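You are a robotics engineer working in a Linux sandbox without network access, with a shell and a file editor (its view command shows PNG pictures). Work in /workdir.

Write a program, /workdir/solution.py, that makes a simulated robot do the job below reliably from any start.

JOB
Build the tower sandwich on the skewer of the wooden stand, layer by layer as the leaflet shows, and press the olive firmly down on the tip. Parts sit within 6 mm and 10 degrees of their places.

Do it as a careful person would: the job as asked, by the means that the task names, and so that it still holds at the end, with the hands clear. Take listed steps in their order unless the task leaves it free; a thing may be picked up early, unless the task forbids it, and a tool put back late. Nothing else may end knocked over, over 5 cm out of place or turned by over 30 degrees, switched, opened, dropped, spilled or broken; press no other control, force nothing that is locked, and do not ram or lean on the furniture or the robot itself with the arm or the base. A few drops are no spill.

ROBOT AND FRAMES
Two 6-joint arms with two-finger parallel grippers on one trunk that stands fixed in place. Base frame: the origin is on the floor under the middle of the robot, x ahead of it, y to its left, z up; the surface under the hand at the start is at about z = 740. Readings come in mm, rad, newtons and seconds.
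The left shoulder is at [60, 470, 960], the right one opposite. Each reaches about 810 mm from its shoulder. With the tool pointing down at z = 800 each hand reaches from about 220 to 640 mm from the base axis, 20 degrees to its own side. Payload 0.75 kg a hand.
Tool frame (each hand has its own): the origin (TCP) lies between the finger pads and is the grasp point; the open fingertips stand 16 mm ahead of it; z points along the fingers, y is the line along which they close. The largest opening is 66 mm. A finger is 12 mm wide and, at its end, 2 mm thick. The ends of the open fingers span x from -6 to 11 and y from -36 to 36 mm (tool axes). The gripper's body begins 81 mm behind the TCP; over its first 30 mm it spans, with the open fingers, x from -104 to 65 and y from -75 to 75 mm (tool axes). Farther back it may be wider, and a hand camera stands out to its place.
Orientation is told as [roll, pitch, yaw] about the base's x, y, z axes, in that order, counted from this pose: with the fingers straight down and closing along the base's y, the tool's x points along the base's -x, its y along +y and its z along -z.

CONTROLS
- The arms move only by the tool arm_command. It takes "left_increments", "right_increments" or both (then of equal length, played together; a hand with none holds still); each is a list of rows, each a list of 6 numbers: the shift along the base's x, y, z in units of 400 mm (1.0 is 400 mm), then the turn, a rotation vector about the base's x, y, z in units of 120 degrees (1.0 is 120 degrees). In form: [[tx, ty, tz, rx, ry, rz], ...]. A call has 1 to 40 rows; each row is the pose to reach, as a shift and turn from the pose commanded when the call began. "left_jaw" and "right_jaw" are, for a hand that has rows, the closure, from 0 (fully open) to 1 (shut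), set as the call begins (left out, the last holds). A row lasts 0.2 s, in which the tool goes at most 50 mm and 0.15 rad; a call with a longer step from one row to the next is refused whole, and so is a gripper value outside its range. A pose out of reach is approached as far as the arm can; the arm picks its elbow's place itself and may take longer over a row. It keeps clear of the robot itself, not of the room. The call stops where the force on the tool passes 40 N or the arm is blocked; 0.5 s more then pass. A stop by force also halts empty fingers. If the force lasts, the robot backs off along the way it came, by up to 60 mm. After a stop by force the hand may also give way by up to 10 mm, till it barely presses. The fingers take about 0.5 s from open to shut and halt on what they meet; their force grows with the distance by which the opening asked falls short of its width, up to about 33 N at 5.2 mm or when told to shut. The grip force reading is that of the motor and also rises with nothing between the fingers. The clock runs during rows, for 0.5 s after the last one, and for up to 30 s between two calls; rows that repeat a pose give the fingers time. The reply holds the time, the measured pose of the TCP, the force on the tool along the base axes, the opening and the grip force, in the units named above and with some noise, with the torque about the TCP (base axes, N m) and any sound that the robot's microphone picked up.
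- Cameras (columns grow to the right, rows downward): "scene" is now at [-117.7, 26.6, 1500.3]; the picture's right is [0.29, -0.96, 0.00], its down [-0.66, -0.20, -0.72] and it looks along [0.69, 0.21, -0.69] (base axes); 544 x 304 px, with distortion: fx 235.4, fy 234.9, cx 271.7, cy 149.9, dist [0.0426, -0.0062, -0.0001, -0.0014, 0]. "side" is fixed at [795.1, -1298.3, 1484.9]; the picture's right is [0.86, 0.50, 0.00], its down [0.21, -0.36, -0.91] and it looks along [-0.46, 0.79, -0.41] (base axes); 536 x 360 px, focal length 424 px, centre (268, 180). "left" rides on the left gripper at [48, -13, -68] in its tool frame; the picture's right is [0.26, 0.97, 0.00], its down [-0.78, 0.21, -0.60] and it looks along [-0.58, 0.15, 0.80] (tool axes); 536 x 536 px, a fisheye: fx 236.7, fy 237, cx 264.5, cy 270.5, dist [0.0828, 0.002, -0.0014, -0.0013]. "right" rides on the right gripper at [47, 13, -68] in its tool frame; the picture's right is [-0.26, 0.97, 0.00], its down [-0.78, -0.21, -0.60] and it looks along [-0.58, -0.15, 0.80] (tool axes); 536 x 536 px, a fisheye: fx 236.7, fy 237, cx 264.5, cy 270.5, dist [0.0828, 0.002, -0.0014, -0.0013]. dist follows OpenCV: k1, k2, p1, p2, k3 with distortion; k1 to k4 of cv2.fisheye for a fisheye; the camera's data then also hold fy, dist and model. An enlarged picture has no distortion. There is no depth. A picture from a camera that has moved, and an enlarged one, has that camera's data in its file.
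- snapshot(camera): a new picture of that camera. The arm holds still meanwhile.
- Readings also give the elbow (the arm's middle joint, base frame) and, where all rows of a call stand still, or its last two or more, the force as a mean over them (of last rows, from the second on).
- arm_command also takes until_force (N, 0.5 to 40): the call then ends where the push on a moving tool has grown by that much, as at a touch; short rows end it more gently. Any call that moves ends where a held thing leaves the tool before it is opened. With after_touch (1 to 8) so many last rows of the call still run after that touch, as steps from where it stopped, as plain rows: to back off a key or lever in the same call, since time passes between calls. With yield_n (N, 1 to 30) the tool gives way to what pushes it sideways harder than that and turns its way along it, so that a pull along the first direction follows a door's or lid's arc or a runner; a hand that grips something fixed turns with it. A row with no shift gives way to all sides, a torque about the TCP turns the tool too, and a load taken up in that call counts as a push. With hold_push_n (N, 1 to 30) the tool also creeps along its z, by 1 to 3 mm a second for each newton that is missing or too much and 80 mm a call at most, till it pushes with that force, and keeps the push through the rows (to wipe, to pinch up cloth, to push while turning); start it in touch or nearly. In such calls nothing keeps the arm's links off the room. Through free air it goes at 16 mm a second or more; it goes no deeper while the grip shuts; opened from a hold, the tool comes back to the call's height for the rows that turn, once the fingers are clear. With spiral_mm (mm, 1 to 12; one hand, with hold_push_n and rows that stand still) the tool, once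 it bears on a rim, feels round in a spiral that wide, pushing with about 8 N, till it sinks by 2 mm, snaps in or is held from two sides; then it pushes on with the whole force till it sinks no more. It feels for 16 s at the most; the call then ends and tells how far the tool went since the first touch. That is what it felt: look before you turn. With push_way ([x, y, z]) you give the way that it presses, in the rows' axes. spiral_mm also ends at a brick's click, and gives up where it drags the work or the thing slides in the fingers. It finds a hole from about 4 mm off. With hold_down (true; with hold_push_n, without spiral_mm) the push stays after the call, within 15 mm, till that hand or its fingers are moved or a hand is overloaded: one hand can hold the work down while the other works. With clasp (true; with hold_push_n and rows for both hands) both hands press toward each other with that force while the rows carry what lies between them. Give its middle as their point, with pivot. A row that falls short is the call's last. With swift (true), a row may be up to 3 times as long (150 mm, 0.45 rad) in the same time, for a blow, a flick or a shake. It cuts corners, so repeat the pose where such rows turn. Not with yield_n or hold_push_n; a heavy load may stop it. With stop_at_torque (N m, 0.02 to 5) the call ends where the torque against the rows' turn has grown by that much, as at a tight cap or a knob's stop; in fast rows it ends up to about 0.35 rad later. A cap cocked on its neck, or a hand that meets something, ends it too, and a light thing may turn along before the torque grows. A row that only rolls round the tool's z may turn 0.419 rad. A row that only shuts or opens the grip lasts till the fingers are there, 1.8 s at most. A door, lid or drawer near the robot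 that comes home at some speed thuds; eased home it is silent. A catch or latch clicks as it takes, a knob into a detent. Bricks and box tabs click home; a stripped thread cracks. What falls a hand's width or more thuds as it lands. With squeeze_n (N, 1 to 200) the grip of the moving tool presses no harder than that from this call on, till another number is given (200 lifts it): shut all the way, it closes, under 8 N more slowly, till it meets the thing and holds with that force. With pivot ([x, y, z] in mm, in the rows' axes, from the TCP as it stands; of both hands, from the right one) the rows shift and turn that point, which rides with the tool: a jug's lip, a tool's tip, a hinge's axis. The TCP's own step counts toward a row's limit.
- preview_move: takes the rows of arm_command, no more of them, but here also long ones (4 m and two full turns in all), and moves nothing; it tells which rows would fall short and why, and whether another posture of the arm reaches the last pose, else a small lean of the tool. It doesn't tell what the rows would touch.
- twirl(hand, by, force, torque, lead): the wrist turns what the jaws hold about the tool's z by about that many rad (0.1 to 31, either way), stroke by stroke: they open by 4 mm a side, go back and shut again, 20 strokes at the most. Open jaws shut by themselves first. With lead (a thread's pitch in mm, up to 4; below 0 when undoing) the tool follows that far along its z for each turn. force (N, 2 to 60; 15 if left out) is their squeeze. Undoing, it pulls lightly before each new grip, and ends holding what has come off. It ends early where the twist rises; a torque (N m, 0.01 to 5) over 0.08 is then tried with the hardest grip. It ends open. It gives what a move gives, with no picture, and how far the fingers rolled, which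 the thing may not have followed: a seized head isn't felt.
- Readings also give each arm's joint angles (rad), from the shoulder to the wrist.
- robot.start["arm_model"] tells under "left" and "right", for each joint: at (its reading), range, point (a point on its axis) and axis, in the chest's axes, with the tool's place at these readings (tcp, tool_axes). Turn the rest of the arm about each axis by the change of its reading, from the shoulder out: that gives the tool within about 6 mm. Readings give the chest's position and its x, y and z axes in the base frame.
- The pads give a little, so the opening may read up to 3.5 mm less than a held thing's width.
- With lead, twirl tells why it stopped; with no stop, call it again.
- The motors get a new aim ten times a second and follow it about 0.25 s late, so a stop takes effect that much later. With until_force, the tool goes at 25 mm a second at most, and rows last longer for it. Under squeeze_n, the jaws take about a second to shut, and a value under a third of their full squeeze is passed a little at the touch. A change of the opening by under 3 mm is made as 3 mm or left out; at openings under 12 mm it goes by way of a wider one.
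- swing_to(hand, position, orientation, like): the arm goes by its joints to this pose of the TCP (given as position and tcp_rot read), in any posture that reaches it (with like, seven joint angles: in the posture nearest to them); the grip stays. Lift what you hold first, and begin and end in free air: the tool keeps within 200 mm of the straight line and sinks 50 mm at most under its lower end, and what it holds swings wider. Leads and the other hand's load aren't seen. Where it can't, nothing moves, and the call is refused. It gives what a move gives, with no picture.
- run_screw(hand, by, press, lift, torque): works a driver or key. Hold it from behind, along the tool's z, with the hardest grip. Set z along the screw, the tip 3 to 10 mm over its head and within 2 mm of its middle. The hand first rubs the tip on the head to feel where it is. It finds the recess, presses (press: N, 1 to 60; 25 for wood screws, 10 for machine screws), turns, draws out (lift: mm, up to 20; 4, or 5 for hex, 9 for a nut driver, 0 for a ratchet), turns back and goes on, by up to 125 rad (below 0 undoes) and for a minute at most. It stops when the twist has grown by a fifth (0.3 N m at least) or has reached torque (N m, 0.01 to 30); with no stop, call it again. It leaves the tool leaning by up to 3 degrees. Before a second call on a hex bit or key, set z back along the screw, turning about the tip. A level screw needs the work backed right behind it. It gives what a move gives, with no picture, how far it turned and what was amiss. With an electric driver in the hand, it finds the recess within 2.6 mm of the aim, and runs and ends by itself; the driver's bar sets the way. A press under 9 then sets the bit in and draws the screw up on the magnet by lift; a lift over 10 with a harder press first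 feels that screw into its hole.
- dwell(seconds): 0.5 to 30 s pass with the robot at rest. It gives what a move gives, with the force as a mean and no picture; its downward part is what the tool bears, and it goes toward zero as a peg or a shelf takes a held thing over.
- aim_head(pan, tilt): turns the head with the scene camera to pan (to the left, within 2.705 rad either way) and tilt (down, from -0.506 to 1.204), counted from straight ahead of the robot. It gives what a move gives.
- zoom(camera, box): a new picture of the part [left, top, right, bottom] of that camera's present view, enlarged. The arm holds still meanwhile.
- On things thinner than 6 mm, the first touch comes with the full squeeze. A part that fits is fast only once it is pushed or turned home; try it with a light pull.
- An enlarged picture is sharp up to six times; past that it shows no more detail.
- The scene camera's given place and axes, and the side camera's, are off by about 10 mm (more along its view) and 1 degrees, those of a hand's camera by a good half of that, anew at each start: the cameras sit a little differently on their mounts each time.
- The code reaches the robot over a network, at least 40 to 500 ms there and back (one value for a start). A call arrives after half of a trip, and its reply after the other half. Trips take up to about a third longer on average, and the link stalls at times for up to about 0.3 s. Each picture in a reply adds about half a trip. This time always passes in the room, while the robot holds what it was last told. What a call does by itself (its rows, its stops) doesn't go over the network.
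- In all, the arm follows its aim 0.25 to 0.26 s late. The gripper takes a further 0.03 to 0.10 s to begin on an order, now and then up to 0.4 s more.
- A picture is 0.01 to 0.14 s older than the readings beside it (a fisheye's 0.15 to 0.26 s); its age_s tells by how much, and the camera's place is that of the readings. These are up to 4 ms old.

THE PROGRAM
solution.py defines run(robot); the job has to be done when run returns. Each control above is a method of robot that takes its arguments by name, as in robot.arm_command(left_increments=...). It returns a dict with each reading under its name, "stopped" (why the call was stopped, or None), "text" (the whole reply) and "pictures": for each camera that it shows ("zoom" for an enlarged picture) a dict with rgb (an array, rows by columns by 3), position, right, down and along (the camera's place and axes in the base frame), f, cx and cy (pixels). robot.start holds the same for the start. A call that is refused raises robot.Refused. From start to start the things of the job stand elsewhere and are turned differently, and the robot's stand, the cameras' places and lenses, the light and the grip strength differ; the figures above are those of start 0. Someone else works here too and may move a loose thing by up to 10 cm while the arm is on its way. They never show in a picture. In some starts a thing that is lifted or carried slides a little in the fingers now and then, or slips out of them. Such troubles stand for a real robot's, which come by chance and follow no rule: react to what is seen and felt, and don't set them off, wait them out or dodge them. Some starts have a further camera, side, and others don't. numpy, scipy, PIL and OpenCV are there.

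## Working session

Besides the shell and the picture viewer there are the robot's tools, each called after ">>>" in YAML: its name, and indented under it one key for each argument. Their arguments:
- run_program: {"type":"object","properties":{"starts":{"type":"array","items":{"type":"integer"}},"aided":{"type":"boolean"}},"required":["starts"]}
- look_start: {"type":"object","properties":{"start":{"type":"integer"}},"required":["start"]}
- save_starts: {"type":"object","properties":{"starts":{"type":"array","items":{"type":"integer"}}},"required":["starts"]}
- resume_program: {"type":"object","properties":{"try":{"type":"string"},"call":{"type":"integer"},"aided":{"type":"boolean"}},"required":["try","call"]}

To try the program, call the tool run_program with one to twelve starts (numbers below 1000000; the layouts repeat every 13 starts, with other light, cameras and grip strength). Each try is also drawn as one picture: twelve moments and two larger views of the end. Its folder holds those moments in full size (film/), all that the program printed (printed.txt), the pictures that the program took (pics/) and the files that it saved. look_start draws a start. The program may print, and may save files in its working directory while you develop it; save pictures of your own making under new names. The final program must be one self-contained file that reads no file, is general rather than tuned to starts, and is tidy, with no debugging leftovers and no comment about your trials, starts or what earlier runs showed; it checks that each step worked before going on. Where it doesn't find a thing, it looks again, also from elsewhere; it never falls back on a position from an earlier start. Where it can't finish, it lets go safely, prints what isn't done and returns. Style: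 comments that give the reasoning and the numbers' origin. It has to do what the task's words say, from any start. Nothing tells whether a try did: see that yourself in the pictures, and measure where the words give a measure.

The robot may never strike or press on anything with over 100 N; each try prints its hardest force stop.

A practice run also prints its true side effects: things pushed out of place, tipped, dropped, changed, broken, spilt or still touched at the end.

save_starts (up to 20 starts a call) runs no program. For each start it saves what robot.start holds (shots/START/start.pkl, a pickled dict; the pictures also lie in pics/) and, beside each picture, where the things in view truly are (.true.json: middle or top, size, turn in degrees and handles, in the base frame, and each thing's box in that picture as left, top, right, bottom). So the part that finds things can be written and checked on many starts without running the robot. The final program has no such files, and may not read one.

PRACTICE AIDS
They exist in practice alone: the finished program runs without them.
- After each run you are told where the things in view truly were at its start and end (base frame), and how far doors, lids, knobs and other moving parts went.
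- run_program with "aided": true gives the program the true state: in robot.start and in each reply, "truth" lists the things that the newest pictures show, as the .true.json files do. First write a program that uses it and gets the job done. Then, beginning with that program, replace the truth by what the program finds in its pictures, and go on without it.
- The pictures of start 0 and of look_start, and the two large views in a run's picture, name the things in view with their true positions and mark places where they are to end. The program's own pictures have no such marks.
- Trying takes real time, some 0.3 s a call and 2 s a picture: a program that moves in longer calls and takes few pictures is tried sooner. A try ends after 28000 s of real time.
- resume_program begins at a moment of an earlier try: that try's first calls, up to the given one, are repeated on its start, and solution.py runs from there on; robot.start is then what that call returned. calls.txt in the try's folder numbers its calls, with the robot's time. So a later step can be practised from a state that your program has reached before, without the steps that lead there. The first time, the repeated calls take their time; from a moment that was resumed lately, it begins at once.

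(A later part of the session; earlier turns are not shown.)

```bash
cd /workdir; cat dev/parts/p0_head.py dev/parts/p1_geom.py dev/parts/p2_picture.py
```

```text
"""Build the tower sandwich on the skewer. Lengths are in mm, angles in rad."""

from collections import Counter, namedtuple
from functools import cache, cached_property

import cv2
import numpy as np
from scipy import ndimage
from scipy.optimize import least_squares, linear_sum_assignment
from scipy.spatial.transform import Rotation

TABLE_Z = 740.0  # given with the job
BOARD_Z = TABLE_Z + 12  # the cutting board is 12 mm thick
WORK_X, WORK_Y = (180, 880), (-540, 760)  # the part of the table that the hands can reach

# Sizes and colours of the things, measured in the cameras' pictures. A thing is a square with
# rounded corners (round where corner = width / 2) whose upper and lower edges are rounded off
# by `bevel` = (across, along its hole). Colour is hue in degrees, saturation, and brightness
# relative to the board.
Kind = namedtuple("Kind", "name width height corner bevel colour")
LARGE_TOAST = Kind("large toast", 54.3, 12, 6.5, (1.2, 1), (33.5, 0.57, 0.83))
MEDIUM_TOAST = Kind("medium toast", 44.6, 12, 5.5, (1.2, 1), (33.5, 0.57, 0.83))
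SMALL_TOAST = Kind("small toast", 33.8, 12, 4, (1.2, 1), (33.5, 0.57, 0.83))
PATTY = Kind("chicken patty", 53.5, 13, 26.75, (6, 2.5), (25, 0.64, 0.66))
CHEDDAR = Kind("cheddar", 44, 9, 3, (0.7, 0.5), (34.5, 0.76, 1.08))
TOMATO = Kind("tomato", 49.5, 9, 24.75, (1, 1), (8.5, 0.74, 0.96))
OMELETTE = Kind("omelette", 48.5, 11, 8, (2, 2), (49, 0.52, 1.06))
SAUSAGE = Kind("sausage", 41.6, 10, 20.8, (1, 1), (10, 0.37, 1.0))
CUCUMBER = Kind("cucumber", 36.6, 9, 18.3, (1, 0.7), (82, 0.25, 1.0))
FRANKFURTER = Kind("frankfurter", 24, 16, 12, (1, 1), (14.5, 0.61, 0.66))
CHERRY = Kind("cherry tomato", 25.4, 22, 12.7, (7, 11), (4, 0.8, 0.75))
OLIVE = Kind("olive", 19.3, 27, 9.65, (6.5, 13.5), (67, 0.59, 0.51))
PLATE = Kind("stand", 150, 16, 75, (3, 2), (26.5, 0.53, 0.62))  # the stand's wooden disc
PLATE_TOP = BOARD_Z + 20
TIP_Z = BOARD_Z + 245

# The leaflet's layers, from the bottom up.
RECIPE = [LARGE_TOAST, PATTY, CHEDDAR, TOMATO, LARGE_TOAST, OMELETTE, SAUSAGE, TOMATO,
          MEDIUM_TOAST, CHEDDAR, SAUSAGE, CUCUMBER, MEDIUM_TOAST, CUCUMBER, SMALL_TOAST,
          FRANKFURTER, SMALL_TOAST, CHERRY, OLIVE]


class Trouble(Exception):
    """A step that did not work."""


# ---------------------------------------------------------------- geometry

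UP = np.array([0.0, 0.0, 1.0])
TOOL_DOWN = np.diag([-1.0, 1.0, -1.0])  # the tool's axes at roll = pitch = yaw = 0


def turn(axis, angle):
    """Rotation matrix (or a stack of them) about coordinate axis 0, 1 or 2."""
    angle = np.asarray(angle, float)
    i, j = (axis + 1) % 3, (axis + 2) % 3
    matrix = np.zeros(angle.shape + (3, 3))
    matrix[..., axis, axis] = 1
    matrix[..., i, i] = matrix[..., j, j] = np.cos(angle)
    matrix[..., j, i] = np.sin(angle)
    matrix[..., i, j] = -np.sin(angle)
    return matrix


def from_rotvec(vector):
    return cv2.Rodrigues(np.array(vector, float))[0]


def to_rotvec(matrix):
    return Rotation.from_matrix(matrix).as_rotvec()


def pose(rotation=np.eye(3), position=(0, 0, 0)):
    """4 x 4 pose (or a stack of them)."""
    result = np.zeros(np.shape(rotation)[:-2] + (4, 4))
    result[..., :3, :3], result[..., :3, 3], result[..., 3, 3] = rotation, position, 1
    return result


def shifted(frame, shift):
    return pose(frame[:3, :3], frame[:3, 3] + shift)


def nudged(frame, step):
    """The pose after a shift step[:3] and a turn step[3:] about its own origin."""
    return pose(from_rotvec(step[3:6]) @ frame[:3, :3], frame[:3, 3] + step[:3])


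def gap(start, end):
    """The step for nudged() that leads from one pose to another."""
    return np.r_[end[:3, 3] - start[:3, 3], to_rotvec(end[:3, :3] @ start[:3, :3].T)]


def place(frame, points):
    """Points given in a frame (or a stack of frames), in the frame's parent."""
    return points @ np.swapaxes(frame[..., :3, :3], -1, -2) + frame[..., None, :3, 3]


def unit(vectors):
    return vectors / np.linalg.norm(vectors, axis=-1, keepdims=True)


def angle_between(a, b):
    return np.arccos(np.clip(np.sum(unit(a) * unit(b), axis=-1), -1, 1))


def leaning(yaw, lean):
    """Tool axes with the fingers leaning from straight down toward the heading yaw."""
    return turn(2, yaw) @ turn(1, -lean) @ TOOL_DOWN


class Chain:
    """One arm's kinematics, with sizes and ranges taken from robot.start["arm_model"].

    Its own six angles: heading, upper arm's rise, elbow's bend, forearm's roll,
    wrist's bend, hand's roll. The last three axes meet, so the inverse is closed.
    """

    AXES = (2, 1, 1, 0, 1, 0)
    SENSE = np.array([1, -1, 1, 1, 1, 1])
    READINGS = [0, 1, 3, 4, 5, 6]  # the third of the seven readings is a fixed joint
    LINK_TO_TOOL = np.array([[0.0, 0, 1], [0, 1, 0], [-1, 0, 0]])

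    def __init__(self, model, chest):
        points = np.array(model["point"])[[1, 3, 5]] + chest
        tcp = np.array(model["tcp"]) + chest
        self.shoulder = points[0]
        self.lengths = np.linalg.norm(np.diff(np.vstack([points, tcp]), axis=0), axis=1)
        at = np.array(model["at"])[self.READINGS]
        angles = self.inverse(pose(np.array(model["tool_axes"]).T, tcp))
        given_axes = np.array(model["axis"])[self.READINGS]
        self.sign = np.sign(np.sum(self.links(angles)[2] * given_axes, axis=1))
        self.zero = angles - self.sign * at
        ranges = np.array(model["range"])[self.READINGS]
        self.low, self.high = np.sort(self.zero + self.sign * ranges.T, axis=0)

    def from_readings(self, readings):
        return self.zero + self.sign * np.array(readings)[self.READINGS]

    def links(self, angles):
        """Tool pose, a point on each joint's axis, and the axes; angles may be a stack."""
        rotation, point, points, axes = np.eye(3), self.shoulder, [], []
        reach = (0, self.lengths[0], self.lengths[1], 0, 0, self.lengths[2])
        for joint, axis in enumerate(self.AXES):
            rotation = rotation @ turn(axis, self.SENSE[joint] * angles[..., joint])
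            axes.append(self.SENSE[joint] * rotation[..., axis])
            points.append(np.broadcast_to(point, axes[-1].shape))
            point = point + reach[joint] * rotation[..., 0]
        return pose(rotation @ self.LINK_TO_TOOL, point), np.stack(points, -2), np.stack(axes, -2)

    def forward(self, angles):
        return self.links(angles)[0]

    def inverse(self, tool):
        """Elbow-up angles with the wrist bent downward; NaN where out of reach."""
        upper, fore, hand = self.lengths
        wrist = tool[..., :3, 3] - hand * tool[..., :3, 2] - self.shoulder
        span = np.linalg.norm(wrist, axis=-1)
        cosine = (span ** 2 - upper ** 2 - fore ** 2) / (2 * upper * fore)
        bend = np.arccos(np.where(np.abs(cosine) <= 1, cosine, np.nan))
        heading = np.arctan2(wrist[..., 1], wrist[..., 0])
        rise = (np.arcsin(wrist[..., 2] / span)
                + np.arctan2(fore * np.sin(bend), upper + fore * np.cos(bend)))
        forearm = turn(2, heading) @ turn(1, bend - rise)
        rest = np.swapaxes(forearm, -1, -2) @ tool[..., :3, :3] @ self.LINK_TO_TOOL.T
        return np.stack([heading, rise, bend, np.arctan2(rest[..., 1, 0], -rest[..., 2, 0]),
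                         np.arccos(np.clip(rest[..., 0, 0], -1, 1)),
                         np.arctan2(rest[..., 0, 1], rest[..., 0, 2])], axis=-1)

    def levers(self, angles):
        """Lever (m) of the hand's weight about each joint, which makes it sag."""
        tool, points, axes = self.links(angles)
        middle = (tool[..., :3, 3] + points[..., 5, :]) / 2
        return np.sum(axes * np.cross(middle[..., None, :] - points, -UP), axis=-1) / 1000


# ---------------------------------------------------------------- pictures

def tint_of(rgb):
    """A camera's colour cast: board, table and walls are all grey or white."""
    pixels = rgb.reshape(-1, 3).astype(float)
    pixels = pixels[(pixels.min(axis=1) > 80) & (pixels.max(axis=1) < 245)]
    tint = np.median(pixels / pixels.mean(axis=1, keepdims=True), axis=0)
    return tint.astype(np.float32)


class Picture:
    """A picture without colour cast, with its lens and the camera's pose."""

    def __init__(self, data, tint):
        rgb = data["rgb"].astype(np.float32)
        # Burnt-out white has lost the cast, so it must not be corrected.
        burnt = np.clip((rgb.max(axis=2, keepdims=True) - 245) / 10, 0, 1)
        burnt *= np.clip((rgb.min(axis=2, keepdims=True) - 200) / 20, 0, 1)
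        self.rgb = rgb / tint * (1 - burnt) + burnt * rgb.mean(axis=2, keepdims=True)
        u, _, vt = np.linalg.svd(np.array([data["right"], data["down"], data["along"]]).T)
        self.given = pose(u @ vt, data["position"])  # as the robot believes it
        self.frame = self.given  # as calibrated
        self.focal = np.array([data["f"], data.get("fy", data["f"])])
        self.centre = np.array([data["cx"], data["cy"]])
        self.model = data.get("model")
        self.dist = np.array(data.get("dist", []), float)
        self.size = np.array(self.rgb.shape[1::-1])

    def lens(self, local):
        """Pixels of points in the camera's own axes."""
        if self.model == "fisheye":
            radius = np.hypot(local[:, 0], local[:, 1]) + 1e-9
            theta = np.arctan2(radius, local[:, 2])
            bent = theta * np.polyval(np.r_[self.dist[::-1], 1], theta ** 2)
            flat = local[:, :2] * (bent / radius)[:, None]
        else:
            flat = local[:, :2] / np.maximum(local[:, 2:], 1e-3)
            if self.model == "radial":
                flat = cv2.projectPoints(np.c_[flat, np.ones(len(flat))], np.zeros(3),
                                         np.zeros(3), np.eye(3), self.dist)[0][:, 0]
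        return flat * self.focal + self.centre

    def project(self, points):
        return self.lens((np.atleast_2d(points) - self.frame[:3, 3]) @ self.frame[:3, :3])

    def bearings(self, pixels):
        """Unit rays of pixels in the camera's own axes."""
        flat = (np.atleast_2d(pixels) - self.centre) / self.focal
        if self.model == "fisheye":
            theta = bent = np.linalg.norm(flat, axis=1) + 1e-9
            for _ in range(12):
                theta = bent / np.polyval(np.r_[self.dist[::-1], 1], theta ** 2)
            return np.c_[flat * (np.sin(theta) / bent)[:, None], np.cos(theta)]
        if self.model == "radial":
            flat = cv2.undistortPoints(flat[:, None], np.eye(3), self.dist)[:, 0]
        return unit(np.c_[flat, np.ones(len(flat))])

    def rays(self, pixels):
        return self.bearings(pixels) @ self.frame[:3, :3].T

    def on_level(self, pixels, height):
        """Where the pixels' rays meet a level plane."""
        rays, eye = self.rays(pixels), self.frame[:3, 3]
        return eye + rays * ((height - eye[2]) / np.minimum(rays[:, 2:], -1e-6))

    def shows(self, pixels, margin=0):
        inside = np.all((pixels >= margin) & (pixels <= self.size - 1 - margin), axis=1)
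        if self.model == "fisheye":  # its image circle ends about 285 px from the middle
            inside &= np.linalg.norm(pixels - self.centre, axis=1) < 280 - margin
        return inside

    def sample(self, pixels, image=None):
        """Interpolated values at an array of pixels whose last axis is (column, row)."""
        grid = np.asarray(pixels, np.float32)
        grid = grid if grid.ndim == 3 else grid[None]
        values = cv2.remap(self.rgb if image is None else image, grid[..., 0], grid[..., 1],
                           cv2.INTER_LINEAR, borderMode=cv2.BORDER_REPLICATE)
        return values if np.ndim(pixels) == 3 else values[0]

    @cached_property
    def smooth(self):
        return cv2.GaussianBlur(self.rgb, (0, 0), 0.8)

    @cached_property
    def vivid(self):
        """Mask of food and wood. Board, steel, shadows and the robot have next to no colour.

        Blurred reflections in the steel reach a saturation of 0.2 and the palest warm food has
        0.3. Cucumber is paler still, but nothing else on the table is green.
        """
        red, green, blue = np.moveaxis(self.smooth, 2, 0)
        top = np.maximum(red, green) + 40  # damps the grain of dark parts
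        mask = ((red - np.minimum(green, blue)) / top > 0.235)
        mask |= (green - (red + blue) / 2) / top > 0.07
        return ndimage.binary_opening(mask, np.ones((3, 3)))


def stitch(wide, tiles):
    """One sharp picture of the table, from the scene camera's place but looking straight down.

    At the table one pixel is one millimetre. The tiles' exposure is matched to the wide view.
    """
    eye = wide.given[:3, 3]
    size = (WORK_Y[1] - WORK_Y[0], WORK_X[1] - WORK_X[0])
    mosaic = Picture({"rgb": np.zeros((size[1], size[0], 3)), "position": eye,
                      "right": [0, -1, 0], "down": [-1, 0, 0], "along": [0, 0, -1],
                      "f": eye[2] - BOARD_Z, "cx": WORK_Y[1] - eye[1], "cy": WORK_X[1] - eye[0]},
                     np.ones(3, np.float32))
    columns, rows = np.meshgrid(np.arange(size[0]), np.arange(size[1]))
    rays = mosaic.rays(np.c_[columns.ravel(), rows.ravel()])
    coarse = wide.lens(rays.reshape(*rows.shape, 3)[::10, ::10].reshape(-1, 3) @ wide.given[:3, :3])
    total, weights = np.zeros_like(mosaic.rgb), np.zeros(rows.shape, np.float32)
    for tile in tiles:
        pixels = tile.lens(rays @ tile.given[:3, :3]).reshape(*rows.shape, 2)
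        weight = np.clip(np.minimum(pixels, tile.size - 1 - pixels).min(axis=2) - 1, 0, 40)
        warped = tile.sample(pixels)
        shared = weight[::10, ::10].ravel() > 0
        if shared.any():
            level = wide.sample(coarse[shared]).sum(axis=1) + 1
            gain = np.median(level / (warped[::10, ::10].reshape(-1, 3)[shared].sum(axis=1) + 1))
            total += warped * (gain * weight[..., None])
            weights += weight
    mosaic.rgb = (total / np.maximum(weights, 1e-3)[..., None]).astype(np.float32)
    return mosaic
```

```bash
cd /workdir; cat dev/parts/p9_job.py
```

```text
# ---------------------------------------------------------------- the job

SQUEEZE = 5  # N; soft food keeps a dent from about 7 N on
ATTEMPTS = 8  # for each layer


class Job:
    def __init__(self, robot):
        self.link = Link(robot)
        self.arms = [Arm(self.link, "left"), Arm(self.link, "right")]
        self.scene_error = np.zeros(6)
        self.table = Table()

    # Looking

    def parking(self, arm):
        """Before its own shoulder and high up, a hand hides nothing of the table."""
        return pose(leaning(0, 0.3), (300, arm.sign * 520, 1120))

    def park(self, arm):
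        if np.linalg.norm(gap(arm.tool, self.parking(arm))[:3]) > 40:
            arm.travel(self.parking(arm), self.table.boxes(), rest=0)

    def clear_view(self):
        """Lift the hands over the height of skewer and leaflet, wherever those are, and park."""
        for arm in self.arms:
            arm.glide(shifted(arm.tool, UP * max(1090 - arm.tool[2, 3], 0)), rest=0)
        for arm in self.arms:
            arm.travel(self.parking(arm), [Box(500, 100, 0, 400, 700, 0, TIP_Z + 20)], rest=0)
        eye = np.array(self.link.robot.start["pictures"]["scene"]["position"])
        ahead = np.array([470, np.mean(WORK_Y), BOARD_Z]) - eye
        self.link.command("aim_head", pan=0.0, tilt=float(np.arctan2(-ahead[2], ahead[0])))
        self.link.command("dwell", seconds=0.5)

    def overview(self):
        """The table, stitched from six enlarged parts of the scene camera's view."""
        wide = self.link.picture("scene")
        tiles = []
        xs, ys = np.array([WORK_X[0], 480, WORK_X[1]]), np.linspace(*WORK_Y, 4)
        for i in range(2):
            for j in range(3):
                corners = wide.project([(x, y, BOARD_Z) for x in xs[i:i + 2] for y in ys[j:j + 2]])
                low = np.maximum(corners.min(axis=0) - 3, 0)
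                high = np.minimum(corners.max(axis=0) + 3, wide.size)
                tiles.append(self.link.picture("scene", np.r_[low, high]))
        mosaic = stitch(wide, tiles)
        mosaic.frame = nudged(mosaic.given, self.scene_error)
        return mosaic

    def survey(self):
        for arm in self.arms:
            self.park(arm)
        snap(self)  # DEV
        self.table.read(self.overview())

    def prepare(self):
        """Find the things, and calibrate arms and cameras on the pieces' holes."""
        table = self.table
        self.clear_view()
        mosaic = self.overview()
        table.read(mosaic)
        marked = [p for p in table.pieces if p.blob.hole is not None and p.tilt < 0.7]
        views = []
        for arm in self.arms:
            views.append([])
            for tool in viewpoints(arm, np.array([top_of(p) for p in marked]), table.boxes(), 12):
                arm.travel(tool, table.boxes(), margin=50)
                views[-1].append(arm.look())
            self.park(arm)
        self.scene_error, agreeing = calibrate(self.arms, views, mosaic, marked)
        mosaic.frame = nudged(mosaic.given, self.scene_error)
        table.pieces = []
        table.read(mosaic)
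        note("agreeing", *agreeing, np.array(table.board), np.array(table.leaflet[:1]))  # DEV
        for a in self.arms: note(a.errors * np.r_[[1000] * 10, [1] * 4, [1000] * 3])  # DEV

    # Planning

    def release_level(self, kind, hand):
        """Height of a piece's middle when it is let go: just over the layer below, which the
        fingertips are not to touch either."""
        fingertips = place(hand, FINGERTIP)[:, 2].min()
        return self.table.stack_top + max(kind.height / 2 + 1, 3 - fingertips)

    def sighting_shift(self, arm, heading):
        """With the piece so far aside, the hand camera sees the tip past it and the fingers."""
        return turn(2, heading) @ np.array([60, 45 * arm.sign, 0])

    def threading(self, arm, kind, hand):
        """Cost and heading of the best way down the skewer, for a hand placed so on a piece."""
        table = self.table
        headings = np.radians(np.arange(-180, 180, 2.0))
        if is_square(kind):  # the leaflet shows the squares' sides in line
            askew = (headings - table.grain + np.pi / 4) % (np.pi / 2) - np.pi / 4
            headings, handicaps = headings[np.abs(askew) < 0.5], (askew[np.abs(askew) < 0.5] / 0.03) ** 2
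        else:
            headings, handicaps = headings[::2], 0
        levels = np.linspace(TIP_Z + 22 + kind.height / 2, self.release_level(kind, hand), 10)
        paths = pose(turn(2, headings[:, None] + 0 * levels), np.c_[[table.stand] * 10, levels]) @ hand
        aside = pose(paths[:, 0, :3, :3], paths[:, 0, :3, 3] + self.sighting_shift(arm, headings))
        paths = np.concatenate([aside[:, None], paths, paths[:, -1:] @ pose(position=-45 * UP)], axis=1)
        costs = handicaps + path_costs(arm, paths, [table.board] + table.tower(),
                                       table.loose() + [post(*table.stand, 2.5, TIP_Z)], opening_for(kind))
        return costs.min(), headings[np.argmin(costs)]

    def threading_costs(self, kind):
        """The arms and leans with which this kind can be threaded now, and their costs."""
        costs = {(arm, lean): self.threading(arm, kind, hand_on(kind, lean))[0]
                 for arm in self.arms for lean in THREADING_LEANS}
        return {way: cost for way, cost in costs.items() if cost < np.inf}

    def staging(self, arm, kind, hand, things):
        """Cost and pose of the best free spot on the board on which this hand can set a piece
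        down level, and from which it can then be threaded."""
        board = self.table.board
        ways = self.threading_costs(kind)
        ways = [min((way for way in ways if way[0] is taker), key=lambda way: ways[way] + 4 * abs(
            way[1] - BEST_LEAN)) for taker in {way[0] for way in ways}]
        spots = np.stack(np.meshgrid(np.arange(-board.half_x, board.half_x, 25) + board.x,
                                     np.arange(-300, 500, 25), [BOARD_Z + kind.height / 2]), -1).reshape(-1, 3)
        room = np.minimum(sideways(things, spots).min(axis=1), -sideways([board], spots)[:, 0] + 10)
        room -= 0.7 * kind.width
        headings = np.arange(36) * np.pi / 18
        # A square can be taken again by any of its sides, a round piece anyhow.
        alike = 9 if is_square(kind) else 1
        best = (np.inf, None)
        near = np.linalg.norm(spots[:, :2] - [400, self.table.stand[1]], axis=1)
        for index in [i for i in np.argsort(near - 6 * np.minimum(room, 25)) if room[i] > 6][:60]:
            frames = pose(turn(2, headings), spots[index])
            costs = reach_costs(arm, kind, frames @ hand, [board], things)
            if costs.min() < best[0]:
                taking = np.min([reach_costs(taker, kind, frames @ hand_on(kind, lean), [board], things)
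                                 for taker, lean in ways] + [np.full(36, 100)], axis=0)
                costs += np.tile(taking.reshape(-1, alike).min(axis=0), 36 // alike)
                costs += max(25 - room[index], 0) / 10
                if costs.min() < best[0]:
                    best = (costs.min(), frames[np.argmin(costs)])
            if best[0] < 0.5:
                break
        return best

    def choose(self, kind):
        """The piece to take next, the grip, and whether it must be set down on its way."""
        table = self.table
        pieces = [piece for piece in table.pieces if piece.kind is kind]
        ways = self.threading_costs(kind)
        direct = [(grip.cost + cost, piece, grip) for piece in pieces for (arm, lean), cost in ways.items()
                  for grip in grips_on(arm, piece, [lean], [table.board], table.things(piece))]
        cost, piece, grip = min(direct, key=lambda entry: entry[0], default=(np.inf, None, None))
        best = (cost, piece, grip, False)
        # Setting it down and taking it again is worth a skew of 0.2 rad or a gap of only 2 mm.
        detour = 6
        if cost > detour:
            carrying = [(grip, piece) for piece in pieces for arm in self.arms for grip in
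                        grips_on(arm, piece, CARRYING_LEANS, [table.board], table.things(piece))]
            tried = set()
            for grip, piece in sorted(carrying, key=lambda entry: entry[0].cost):
                if (grip.arm, grip.lean) not in tried and grip.cost + detour < best[0]:
                    tried.add((grip.arm, grip.lean))
                    cost = grip.cost + detour + self.staging(
                        grip.arm, kind, hand_on(kind, grip.lean), table.things(piece))[0]
                    best = min(best, (cost, piece, grip, True), key=lambda entry: entry[0])
        if best[0] > 100:
            raise Trouble(f"no {kind.name} lies where it can be gripped")
        note("LAYER", len(table.layers) + 1, str(best[1]), "tilt %.2f" % best[1].tilt, best[2].arm.side, "lean", best[2].lean, "cost %.1f" % best[0], "heading %.0f" % np.degrees(heading_of(best[2].frame)), "RELAY" * best[3])  # DEV
        return best[1:]

    # Picking up and setting down

    def locate(self, arm, piece):
        """A piece's pose from the hand camera. The overview's slanting look helps with the tilt."""
        picture = arm.look(piece.middle, piece.kind.width * 0.7 + 14)
        outlines = [outline_of(picture, piece, 12)]
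        frame, misfit = explain(piece.kind, outlines, self.table.board)
        note("  locate", frame[:3, 3] - piece.middle, frame[:3, 2], "%.2f" % misfit)  # DEV
        if piece.blob and np.linalg.norm(frame[:3, 3] - piece.middle) < 5:
            outlines.append(Outline(piece.blob, piece.middle))
            outlines[1].noise *= 2
            frame, misfit = explain(piece.kind, outlines, self.table.board)
            note("    both", frame[:3, 3] - piece.middle, frame[:3, 2], "%.2f" % misfit)  # DEV
        if misfit > 1.8:
            raise Trouble(f"the {piece.kind.name} doesn't lie as it seemed to")
        return frame

    def take(self, piece, grip):
        """Grip a piece and lift it."""
        arm, kind, table = grip.arm, piece.kind, self.table
        hand = hand_on(kind, grip.lean)
        for _ in range(3):
            arm.travel(raised(grip.frame @ hand, HOVER), table.boxes(), opening=opening_for(kind))
            table.pieces.remove(piece)  # if it isn't found here, it has to be sought anew
            piece = Piece(kind, self.locate(arm, piece), piece.blob)
            grips = grips_on(arm, piece, [grip.lean], [table.board], table.things())
            table.pieces.append(piece)
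            if not grips:
                raise Trouble(f"the {kind.name} can't be gripped as planned")
            grip = min(grips, key=lambda other: other.cost + 20 * np.linalg.norm(
                gap(arm.tool, other.frame @ hand)[3:]))
            step = gap(arm.tool, raised(grip.frame @ hand, HOVER))
            if np.linalg.norm(step[:2]) < 10 and np.linalg.norm(step[3:]) < 0.25:
                break
        arm.glide(raised(grip.frame @ hand, piece.surface[:, 2].max() - piece.middle[2] + 10), rest=1)
        arm.settle(grip.frame @ hand, level=1.5, stride=6)
        note("  at grip", gap(grip.frame @ hand, arm.tool) * [1, 1, 1, 57.3, 57.3, 57.3])  # DEV
        arm.follow([], rest=5, opening=0, squeeze_n=SQUEEZE)
        table.pieces.remove(piece)
        frame = np.linalg.inv(arm.tool) @ grip.frame
        frame[1, 3] = 0  # the jaws have centred it, and turned it square to themselves
        frame[:3, :3] = from_rotvec(np.cross(frame[:3, 1], [0, 1, 0])) @ frame[:3, :3]
        arm.held = Piece(kind, frame)
        arm.glide(raised(arm.tool, HOVER), rest=0)
        self.check_grip(arm)

    def check_grip(self, arm):
        """Soft food gives by an eighth in the grip, and the pads by a little more."""
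        kind, width = arm.held.kind, arm.reading("width")
        if not 0.75 * kind.width - 2 < width < kind.width + 4:
            raise Trouble(f"the {kind.name} isn't in the fingers as it should be")

    def measure_held(self, arm, swing=True):
        """Find the held piece's hole, as it may have slid; returns by how much it has."""
        self.check_grip(arm)
        held, tool = arm.held, arm.tool
        picture = arm.look((tool @ held.frame)[:3, 3], 20)
        picture.frame = np.linalg.inv(tool) @ picture.frame
        squash = min((arm.reading("width") + 1) / held.kind.width, 1)
        if held.kind is OLIVE:
            found, clarity = sight_outline(picture, held, squash, 8)
        else:
            found, clarity = sight_hole(picture, held, squash, 11)
        swung, sure = sight_swing(picture, found, squash) if swing and held.kind is not OLIVE else (found, 0)
        note("  held", (np.linalg.inv(held.frame) @ found.frame)[:2, 3], "%.2f" % clarity, "swing %.1f %.2f" % (np.degrees(to_rotvec((np.linalg.inv(held.frame) @ swung.frame)[:3, :3])[1]), sure), "width", arm.reading("width"), arm.reading("gripper_force"))  # DEV
        if clarity < 0.45:
            raise Trouble(f"the {held.kind.name} sits awry in the fingers")
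        arm.held = swung if sure > 0.55 else found
        return np.linalg.norm(found.middle - held.middle)

    def let_go(self, arm):
        """Open the fingers, and draw them back along themselves."""
        kind, arm.held = arm.held.kind, None
        arm.follow([], rest=2, opening=opening_for(kind))
        arm.glide(arm.tool @ pose(position=-45 * UP), rest=1)

    def set_down(self, arm):
        """Lay the held piece level on a free spot of the board."""
        kind, table = arm.held.kind, self.table
        hand = np.linalg.inv(arm.held.frame)
        # A little higher, if the fingertips would touch the board first.
        hand = shifted(hand, UP * max(0.5, 2.5 - kind.height / 2 - place(hand, FINGERTIP)[:, 2].min()))
        frame = self.staging(arm, kind, hand, table.things())[1]
        if frame is None:
            raise Trouble(f"there is no room to set the {kind.name} down")
        note("  set down at", frame[:3, 3], "%.0f" % np.degrees(heading_of(frame)))  # DEV
        arm.travel(raised(frame @ hand, HOVER), table.boxes(), rest=1)
        arm.glide(raised(frame @ hand, 10), rest=1)
        arm.settle(frame @ hand, level=3, stride=4)
        arm.held = None
        table.pieces.append(Piece(kind, frame))
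        arm.follow([], rest=2, opening=opening_for(kind))
        arm.glide(raised(arm.tool, HOVER), rest=0)

    # Threading

    def aim(self, arm):
        """Bring the held piece's hole over the tip. Returns the tool's pose as a function of the
        height of the piece's middle."""
        kind, table = arm.held.kind, self.table
        cost, heading = self.threading(arm, kind, np.linalg.inv(arm.held.frame))
        if cost == np.inf:
            raise Trouble(f"the {kind.name} sits awry in the fingers")
        skewer, over = table.stand, TIP_Z + kind.height / 2

        def tool_at(level):
            return upright(*skewer, level, heading) @ np.linalg.inv(arm.held.frame)

        arm.travel(shifted(tool_at(over + 22), self.sighting_shift(arm, heading)), table.boxes())
        skewer, clarity = sight_tip(arm.look(np.r_[skewer, TIP_Z - 8], 25), skewer, 7)
        note("  tip", skewer - table.stand, "%.2f" % clarity, "heading %.0f cost %.1f" % (np.degrees(heading), cost))  # DEV
        if clarity < 0.35:
            raise Trouble("the skewer's tip isn't where it should be")
        arm.glide(tool_at(over + 20), rest=1)
        for _ in range(3):
            slid = self.measure_held(arm)
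            arm.settle(tool_at(over + 6), height=4, stride=6)
            if slid < 1.5:
                return tool_at
        raise Trouble(f"the {kind.name} keeps sliding in the fingers")

    def thread(self, arm):
        """Take the held piece down the skewer and leave it on the layer below."""
        kind, table = arm.held.kind, self.table
        tool_at = self.aim(arm)
        end = self.release_level(kind, np.linalg.inv(arm.held.frame))
        level = TIP_Z - 10 + kind.height / 2
        arm.glide(tool_at(level), stride=4)
        note("  through", gap(tool_at(level), arm.tool)[:3])  # DEV
        # Had it met the tip beside the hole, it would have been pushed aside in the fingers.
        if self.measure_held(arm, swing=False) > 3:
            raise Trouble(f"the {kind.name} has missed the tip")
        for level in np.linspace(level, end + 6, int((level - end) / 60) + 2)[1:]:
            arm.glide(tool_at(level), stride=10, rest=1)
        arm.settle(tool_at(end), level=2.5, height=2.5, stride=3, rest=2)
        note("  down", gap(tool_at(end), arm.tool)[:3], arm.reading("force"), arm.reading("width"))  # DEV
        self.let_go(arm)
        arm.look(np.r_[table.stand, table.stack_top + kind.height], 40)  # DEV
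        table.layers.append(kind)

    def add_layer(self):
        kind = RECIPE[len(self.table.layers)]
        for _ in range(3):
            self.survey()
            piece, grip, relay = self.choose(kind)
            self.take(piece, grip)
            self.measure_held(grip.arm) if grip.lean < -0.3 else None
            if not relay:
                return self.thread(grip.arm)
            self.set_down(grip.arm)
```

```bash
cd /workdir; cat dev/parts/p3_shapes.py dev/parts/p8_scene.py
```

```text
# ---------------------------------------------------------------- finding things

def is_square(kind):
    return kind.corner < kind.width / 2


@cache
def vertices(kind):
    """Points on a thing's convex surface, in its own frame; its hole runs along z."""
    steps = 5 if is_square(kind) else 12
    arc = np.concatenate([np.linspace(0, np.pi / 2, steps) + i * np.pi / 2 for i in range(4)])
    middles = np.repeat([[1, 1], [-1, 1], [-1, -1], [1, -1]], steps, axis=0)
    rings = []
    for slope in np.linspace(0, np.pi / 2, 3 if kind.bevel[1] < 4 else 8):
        inset = kind.bevel[0] * (1 - np.cos(slope))
        level = kind.height / 2 - kind.bevel[1] * (1 - np.sin(slope))
        ring = (middles * (kind.width / 2 - kind.corner)
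                + np.c_[np.cos(arc), np.sin(arc)] * (kind.corner - inset))
        rings += [np.c_[ring, np.full(len(ring), side * level)] for side in (-1, 1)]
    return np.vstack(rings)


class Blob:
    """A connected patch of colour in a picture."""

    def __init__(self, picture, window, mask):
        self.picture, self.window, self.mask = picture, window, mask
        self.corner = np.array([window[1].start, window[0].start])
        self.area = mask.sum()
        self.middle = np.array(ndimage.center_of_mass(mask))[::-1] + self.corner
        self.depth = ndimage.distance_transform_edt(np.pad(mask, 1))[1:-1, 1:-1]
        inner = picture.rgb[window][self.depth > 0.3 * self.depth.max()]
        self.hsv = cv2.cvtColor(np.median(inner, axis=0)[None, None], cv2.COLOR_RGB2HSV)[0, 0]

    def colour_cost(self, kind, white=None):
        """Squared distance from a kind's colour, in units of the cameras' spread."""
        hue, saturation, brightness = kind.colour
        cost = (((self.hsv[0] - hue + 180) % 360 - 180) / (3 + 0.1 * hue)) ** 2
        cost += ((self.hsv[1] - saturation) / 0.09) ** 2
        return cost + ((np.log(self.hsv[2] / white / brightness) / 0.2) ** 2 if white else 0)

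    @cached_property
    def hole(self):
        """Pixel of the middle of the dark hole, or None."""
        value = self.picture.smooth[self.window].max(axis=2)
        inner = self.depth > 0.35 * self.depth.max()
        usual, darkest = np.median(value[inner]), value[inner].min()
        if darkest > 0.62 * usual:
            return None
        weight = np.clip((0.8 * usual - value) / (0.65 * (usual - darkest) - 0.2 * usual), 0, 1)
        parts = ndimage.label(inner & (weight > 0))[0]
        weight *= parts == parts.ravel()[np.argmin(np.where(inner, value, np.inf))]
        return np.array(ndimage.center_of_mass(weight))[::-1] + self.corner

    @cached_property
    def rim(self):
        """Pixels of the outline, each moved to the steepest change of colour across it."""
        contours = cv2.findContours(np.pad(self.mask, 1).astype(np.uint8), cv2.RETR_EXTERNAL,
                                    cv2.CHAIN_APPROX_NONE)[0]
        line = max(contours, key=len)[:, 0] - 1.0 + self.corner
        line = ndimage.gaussian_filter1d(line, 1.5, axis=0, mode="wrap")
        along = np.roll(line, -2, axis=0) - np.roll(line, 2, axis=0)
        pick = slice(None, None, len(line) // 150 + 1)
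        line, normal = line[pick], unit(along[pick, ::-1] * [-1, 1] + 1e-9)
        reach = np.linspace(-1, 1, 21) * max(3.5, np.sqrt(self.area) / 35)
        profile = self.picture.sample(line[:, None] + normal[:, None] * reach[:, None],
                                      self.picture.smooth)
        slope = np.linalg.norm(profile[:, 2:] - profile[:, :-2], axis=2)
        weight = np.maximum(slope - 0.7 * slope.max(axis=1, keepdims=True), 0) + 1e-9
        line = line + normal * (weight @ reach[1:-1] / weight.sum(axis=1))[:, None]
        sharp = slope.max(axis=1) > 6  # the rim of a reflection is no edge
        return line[sharp & self.picture.shows(line, 5)]


def find_blobs(picture, mask=None, least=60):
    labels = ndimage.label(ndimage.binary_fill_holes(picture.vivid if mask is None else mask))[0]
    patches = [(window, labels[window] == number + 1)
               for number, window in enumerate(ndimage.find_objects(labels))]
    return [Blob(picture, window, patch) for window, patch in patches if patch.sum() >= least]


def outside_hull(points, corners):
    """Signed distance of 2-D points from the convex hull of some corners."""
    hull = corners[cv2.convexHull(corners.astype(np.float32), returnPoints=False)[:, 0]]
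    edges = np.roll(hull, -1, axis=0) - hull
    lengths = np.linalg.norm(edges, axis=1)
    real = lengths > 1e-3
    normals = edges[real, ::-1] * [1, -1] / lengths[real, None]
    return (points @ normals.T - np.sum(normals * hull[real], axis=1)).max(axis=1)


def mouth_of(kind, frame, eye):
    """Where the hole looks dark: at the foot of its chamfer, 1.2 mm in from the nearer face."""
    facing = np.sign((eye - frame[:3, 3]) @ frame[:3, 2])
    return frame[:3, 3] + frame[:3, 2] * facing * (kind.height / 2 - 1.2)


class Outline:
    """A blob's rim and hole, as rays against which a thing's pose is measured."""

    def __init__(self, blob, near, with_hole=True):
        picture = blob.picture
        self.eye = picture.frame[:3, 3]
        self.range = np.linalg.norm(near - self.eye)
        ahead = (near - self.eye) / self.range
        across = unit(np.cross(ahead, np.eye(3)[np.argmin(np.abs(ahead))]))
        self.axes = np.array([across, np.cross(ahead, across), ahead]).T
        self.points = self.flatten(picture.rays(blob.rim))
        self.hole = None if blob.hole is None else self.flatten(picture.rays(blob.hole))[0]
        # An edge is good to half a pixel, and no thing is shaped truer than to 0.3 mm.
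        self.noise = np.hypot(0.5 * self.range / picture.focal[0], 0.3)
        # Neighbouring rim points err alike, so a whole rim counts as 30 measurements.
        self.weights = np.r_[np.full(len(self.points), 30 / len(self.points)), [3 * with_hole] * 2]

    def flatten(self, directions):
        local = directions @ self.axes
        return local[:, :2] * (self.range / np.maximum(local[:, 2:], 1e-3))

    def misses(self, kind, frame):
        """How far each rim point lies outside the silhouette, and the hole off its place,
        in units of their noise."""
        rim = outside_hull(self.points, self.flatten(place(frame, vertices(kind)) - self.eye))
        if kind in (OLIVE, PLATE):  # they have no hole on top
            hole = np.zeros(2)
        elif self.hole is None:  # it should show within about 50 degrees of its axis
            hole = np.full(2, 20 * max(abs(frame[:3, 2] @ self.axes[:, 2]) - 0.65, 0))
        else:
            hole = (self.hole - self.flatten(mouth_of(kind, frame, self.eye)[None] - self.eye)[0])
            hole = hole / (0.5 + self.noise)
        return np.r_[rim / self.noise, hole]


def fit_pose(kind, prior, outlines, spread, ground=None):
    """The pose whose silhouettes fit best, and the misfit (0: perfect, over 1: poor).

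    `spread` is how far each of the six parts of the pose may be from `prior`;
    `ground` is the level on which the thing rests, if that is known.
    """
    spread = np.array(spread, float)
    weights = np.concatenate([outline.weights for outline in outlines])

    def misses(step):
        frame = nudged(prior, step)
        afloat = 0 if ground is None else place(frame, vertices(kind))[:, 2].min() - ground
        return np.concatenate([o.misses(kind, frame) for o in outlines] + [[afloat / 0.25]])

    step, probe = np.zeros(6), np.array([0.05] * 3 + [0.002] * 3)
    for scale in (12, 8, 5, 3, 2, 2, 1.5, 1.5, 1.5, 1.5):  # outliers count less and less
        miss = misses(step)
        slopes = np.array([misses(step + change) - miss for change in np.diag(probe)]).T / probe
        trust = np.r_[weights / (1 + (miss[:-1] / scale) ** 2) ** (1 if scale > 2 else 2), 1]
        stiffness = slopes.T @ (slopes * trust[:, None]) + np.diag(spread ** -2)
        damping = np.diag([0.02] * 3 + [20] * 3)
        step = step - np.linalg.solve(stiffness + damping,
                                      slopes.T @ (trust * miss) + step / spread ** 2)
    return nudged(prior, step), np.average(np.log1p(misses(step)[:-1] ** 2), weights=weights)


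class Piece:
    """A thing of a known kind and its pose; z of the pose runs along the hole."""

    def __init__(self, kind, frame, blob=None):
        self.kind, self.frame, self.blob = kind, frame, blob

    @property
    def middle(self):
        return self.frame[:3, 3]

    @property
    def axis(self):
        return self.frame[:3, 2]

    @property
    def tilt(self):
        return np.arccos(min(abs(self.axis[2]), 1))

    @property
    def surface(self):
        return place(self.frame, vertices(self.kind))

    def __str__(self):
        return "%s at (%.0f, %.0f, %.0f)" % (self.kind.name, *self.middle)


def attitudes(kind, board, spot):
    """The ways a thing can rest near a spot: (handicap, ground, tilt, heading of the tilt)."""
    outside = sideways([board], spot)[0]
    grounds = [BOARD_Z] * int(outside < 8) + [TABLE_Z] * int(outside > -8)
    ways = [(0, ground, 0, [0]) for ground in grounds]
    if kind.height > 0.6 * kind.width:  # stout things also rest on their sides
        ways += [(0.15, ground, np.pi / 2, np.arange(8) * np.pi / 8) for ground in grounds]
    if -8 < outside < 0.7 * kind.width + 8:  # leaning on the board's edge
        slope = sideways([board], spot + np.eye(3)[:2])[:, 0] - outside
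        ways += [(0.1, TABLE_Z, tilt, [np.arctan2(slope[1], slope[0])]) for tilt in (0.4, 0.8)]
    else:  # leaning on something else
        ways.append((0.4, grounds[0], 0.2, np.arange(4) * np.pi / 2))
    return ways


def explain(kind, outlines, board):
    """The likeliest resting pose of a thing of this kind with these outlines, and its misfit."""
    eye, ahead = outlines[0].eye, outlines[0].axes[:, 2]

    def on_level(height):
        return eye + ahead * (height - eye[2]) / ahead[2]

    found = []
    for handicap, ground, tilt, headings in attitudes(kind, board, on_level(BOARD_Z + 2)):
        starts = []
        for heading in headings:
            for spin in np.arange(6) * np.pi / 12 if is_square(kind) else [0]:
                rotation = turn(2, heading) @ turn(1, tilt) @ turn(2, spin)
                starts.append(pose(rotation, on_level(ground - (vertices(kind) @ rotation[2]).min())))
        start = min(starts, key=lambda frame: np.abs(outlines[0].misses(kind, frame)[:-2]).mean())
        sway = 0.3 if tilt else 0.001
        frame, misfit = fit_pose(kind, start, outlines, [30, 30, 10, sway, sway, 1], ground)
        # Nothing can reach into the board or hang beside it.
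        surface = place(frame, vertices(kind))
        if ground == BOARD_Z:
            amiss = sideways([board], frame[:3, 3])[0]
        else:
            amiss = np.minimum(-sideways([board], surface)[:, 0], BOARD_Z - surface[:, 2]).max()
        found.append((misfit + handicap + 0.15 * max(amiss - 2, 0), frame))
    misfit, frame = min(found, key=lambda entry: entry[0])
    return frame, misfit


def identify(blobs, wanted, white, board):
    """Share the wanted kinds out among the blobs by colour, size and shape."""
    worst = 45
    costs, pieces = np.full((len(blobs), len(wanted)), worst, float), {}
    for row, blob in enumerate(blobs):
        if len(blob.rim) < 15:
            continue
        outline = Outline(blob, blob.picture.on_level(blob.middle, BOARD_Z + 2)[0])
        size = np.ptp(outline.points, axis=0).max()
        for kind in dict.fromkeys(wanted):
            cost = blob.colour_cost(kind, white)
            if cost < 25 and 0.7 < size / max(kind.width, kind.height) < 1.7:
                frame, misfit = explain(kind, [outline], board)
                pieces[row, kind] = Piece(kind, frame, blob)
                costs[row, [other == kind for other in wanted]] = min(cost + 12 * misfit, worst)
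    return [pieces[row, wanted[column]] for row, column in zip(*linear_sum_assignment(costs))
            if costs[row, column] < worst]


def outline_of(picture, piece, leeway):
    """A piece's outline in a close picture, within `leeway` mm of where it is expected."""
    corners = picture.project(piece.surface)
    scale = picture.focal[0] / np.linalg.norm(piece.middle - picture.frame[:3, 3])
    expected = np.zeros(picture.rgb.shape[:2], np.uint8)
    cv2.fillConvexPoly(expected, cv2.convexHull(corners.astype(np.int32)), 1)
    near = cv2.distanceTransform(1 - expected, cv2.DIST_L2, 3) < leeway * scale
    hue = cv2.cvtColor(picture.smooth, cv2.COLOR_RGB2HSV)[..., 0]
    alike = np.abs((hue - piece.kind.colour[0] + 180) % 360 - 180) < 14 + 0.5 * piece.kind.colour[0]
    blobs = [blob for blob in find_blobs(picture, picture.vivid & alike & near, expected.sum() / 4)
             if len(blob.rim) > 20]
    if not blobs:
        raise Trouble(f"the {piece.kind.name} isn't where it should be")
    blob = max(blobs, key=lambda blob: expected[blob.window][blob.mask].sum())
    ray = picture.rays(blob.middle)[0]
    # From straight above one sees through a hole, so it needn't be dark.
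    return Outline(blob, picture.frame[:3, 3] + ray * picture.focal[0] / scale, with_hole=False)


# ---------------------------------------------------------------- what is where

def upright(x, y, z, heading=0.0):
    return pose(turn(2, heading), (x, y, z))


def heading_of(frame):
    return np.arctan2(frame[1, 0], frame[0, 0])


def silhouette(picture, points):
    """Mask of what a convex body covers in a picture."""
    mask = np.zeros(picture.rgb.shape[:2], np.uint8)
    cv2.fillConvexPoly(mask, cv2.convexHull(picture.project(points).round().astype(np.int32)), 1)
    return mask > 0


class Table:
    """What is known of the things on the table."""

    def __init__(self):
        self.stand = None  # x, y of the skewer
        self.grain = 0.0  # heading of the stand's wood grain, to which the squares are laid
        self.board = None
        self.leaflet = []
        self.pieces = []  # those that lie about
        self.layers = []  # kinds on the skewer

    @property
    def stack_top(self):
        return PLATE_TOP + sum(kind.height for kind in self.layers)

    def missing(self):
        return Counter(RECIPE[len(self.layers):]) - Counter(piece.kind for piece in self.pieces)

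    def tower(self):
        """Posts for the stand's disc and for each layer."""
        found, top = [post(*self.stand, PLATE.width / 2, PLATE_TOP)], PLATE_TOP
        for kind in self.layers:
            top += kind.height
            found.append(post(*self.stand, np.linalg.norm(vertices(kind)[:, :2], axis=1).max(), top))
        return found

    def loose(self, without=None):
        return self.leaflet + [box_around(piece) for piece in self.pieces if piece is not without]

    def things(self, without=None):
        # The skewer counts thicker than it is, as a knock at its tip would topple the stand.
        return self.loose(without) + self.tower() + [post(*self.stand, 12, TIP_Z + 5)]

    def boxes(self):
        return [self.board] + self.things()

    def shade(self, picture):
        """Mask of the stand and its layers in a picture, with 2 mm to spare."""
        mask, foot = np.zeros(picture.rgb.shape[:2], bool), BOARD_Z
        for box in self.tower():
            mask |= silhouette(picture, np.r_[ring(box.corner + 2, foot)[0],
                                              ring(box.corner + 2, box.top)[0]] + [*self.stand, 0])
            foot = box.top
        return mask

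    def find_stand(self, mosaic):
        """The stand's disc is by far the broadest patch of colour."""
        depth = ndimage.distance_transform_edt(ndimage.binary_fill_holes(mosaic.vivid))
        if depth.max() < 55:
            raise Trouble("the stand isn't to be seen")
        deepest = np.unravel_index(depth.argmax(), depth.shape)[::-1]
        middle = mosaic.on_level(deepest, PLATE_TOP - PLATE.height / 2)[0]
        near = silhouette(mosaic, ring(PLATE.width / 2 + 22)[0] + middle)
        disc = max(find_blobs(mosaic, mosaic.vivid & near), key=lambda blob: blob.area)
        self.stand = fit_pose(PLATE, upright(*middle), [Outline(disc, middle)],
                              [20, 20, 0.1, 1e-3, 1e-3, 1e-3])[0][:2, 3]

    def add_pieces(self, picture, least):
        """Find the missing pieces among the patches of colour that no known thing explains."""
        known = self.shade(picture)
        for piece in self.pieces:
            known |= silhouette(picture, piece.middle + 1.15 * (piece.surface - piece.middle))
        blobs = []
        for blob in find_blobs(picture, picture.vivid & ~known, least):
            spot = picture.on_level(blob.middle, TABLE_Z)[0]
            if (WORK_X[0] < spot[0] < WORK_X[1] and WORK_Y[0] < spot[1] < WORK_Y[1]
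                    and not (self.leaflet and sideways(self.leaflet[:1], spot)[0] < 0)):
                blobs.append(blob)
        white = np.percentile(picture.rgb.mean(axis=2), 90)
        self.pieces += identify(blobs, list(self.missing().elements()), white, self.board)

    def read(self, mosaic):
        """Bring everything up to date from an overview."""
        self.find_stand(mosaic)
        if not self.layers:
            self.board = find_board(mosaic, self.stand)
            self.leaflet = find_leaflet(mosaic, find_blobs(mosaic, least=200))
            self.grain = grain_of(mosaic, self.stand)
        # What the skewer or the tower hides is taken to lie where it was last seen.
        hiding = self.shade(mosaic) | silhouette(
            mosaic, np.r_[ring(4, PLATE_TOP)[0], ring(4, TIP_Z)[0]] + [*self.stand, 0])
        self.pieces = [piece for piece in self.pieces
                       if hiding[silhouette(mosaic, piece.surface)].any()]
        self.add_pieces(mosaic, 200)
        note("table", self.stand, "%.1f" % np.degrees(self.grain), len(self.pieces), [k.name for k in self.missing().elements()])  # DEV
```

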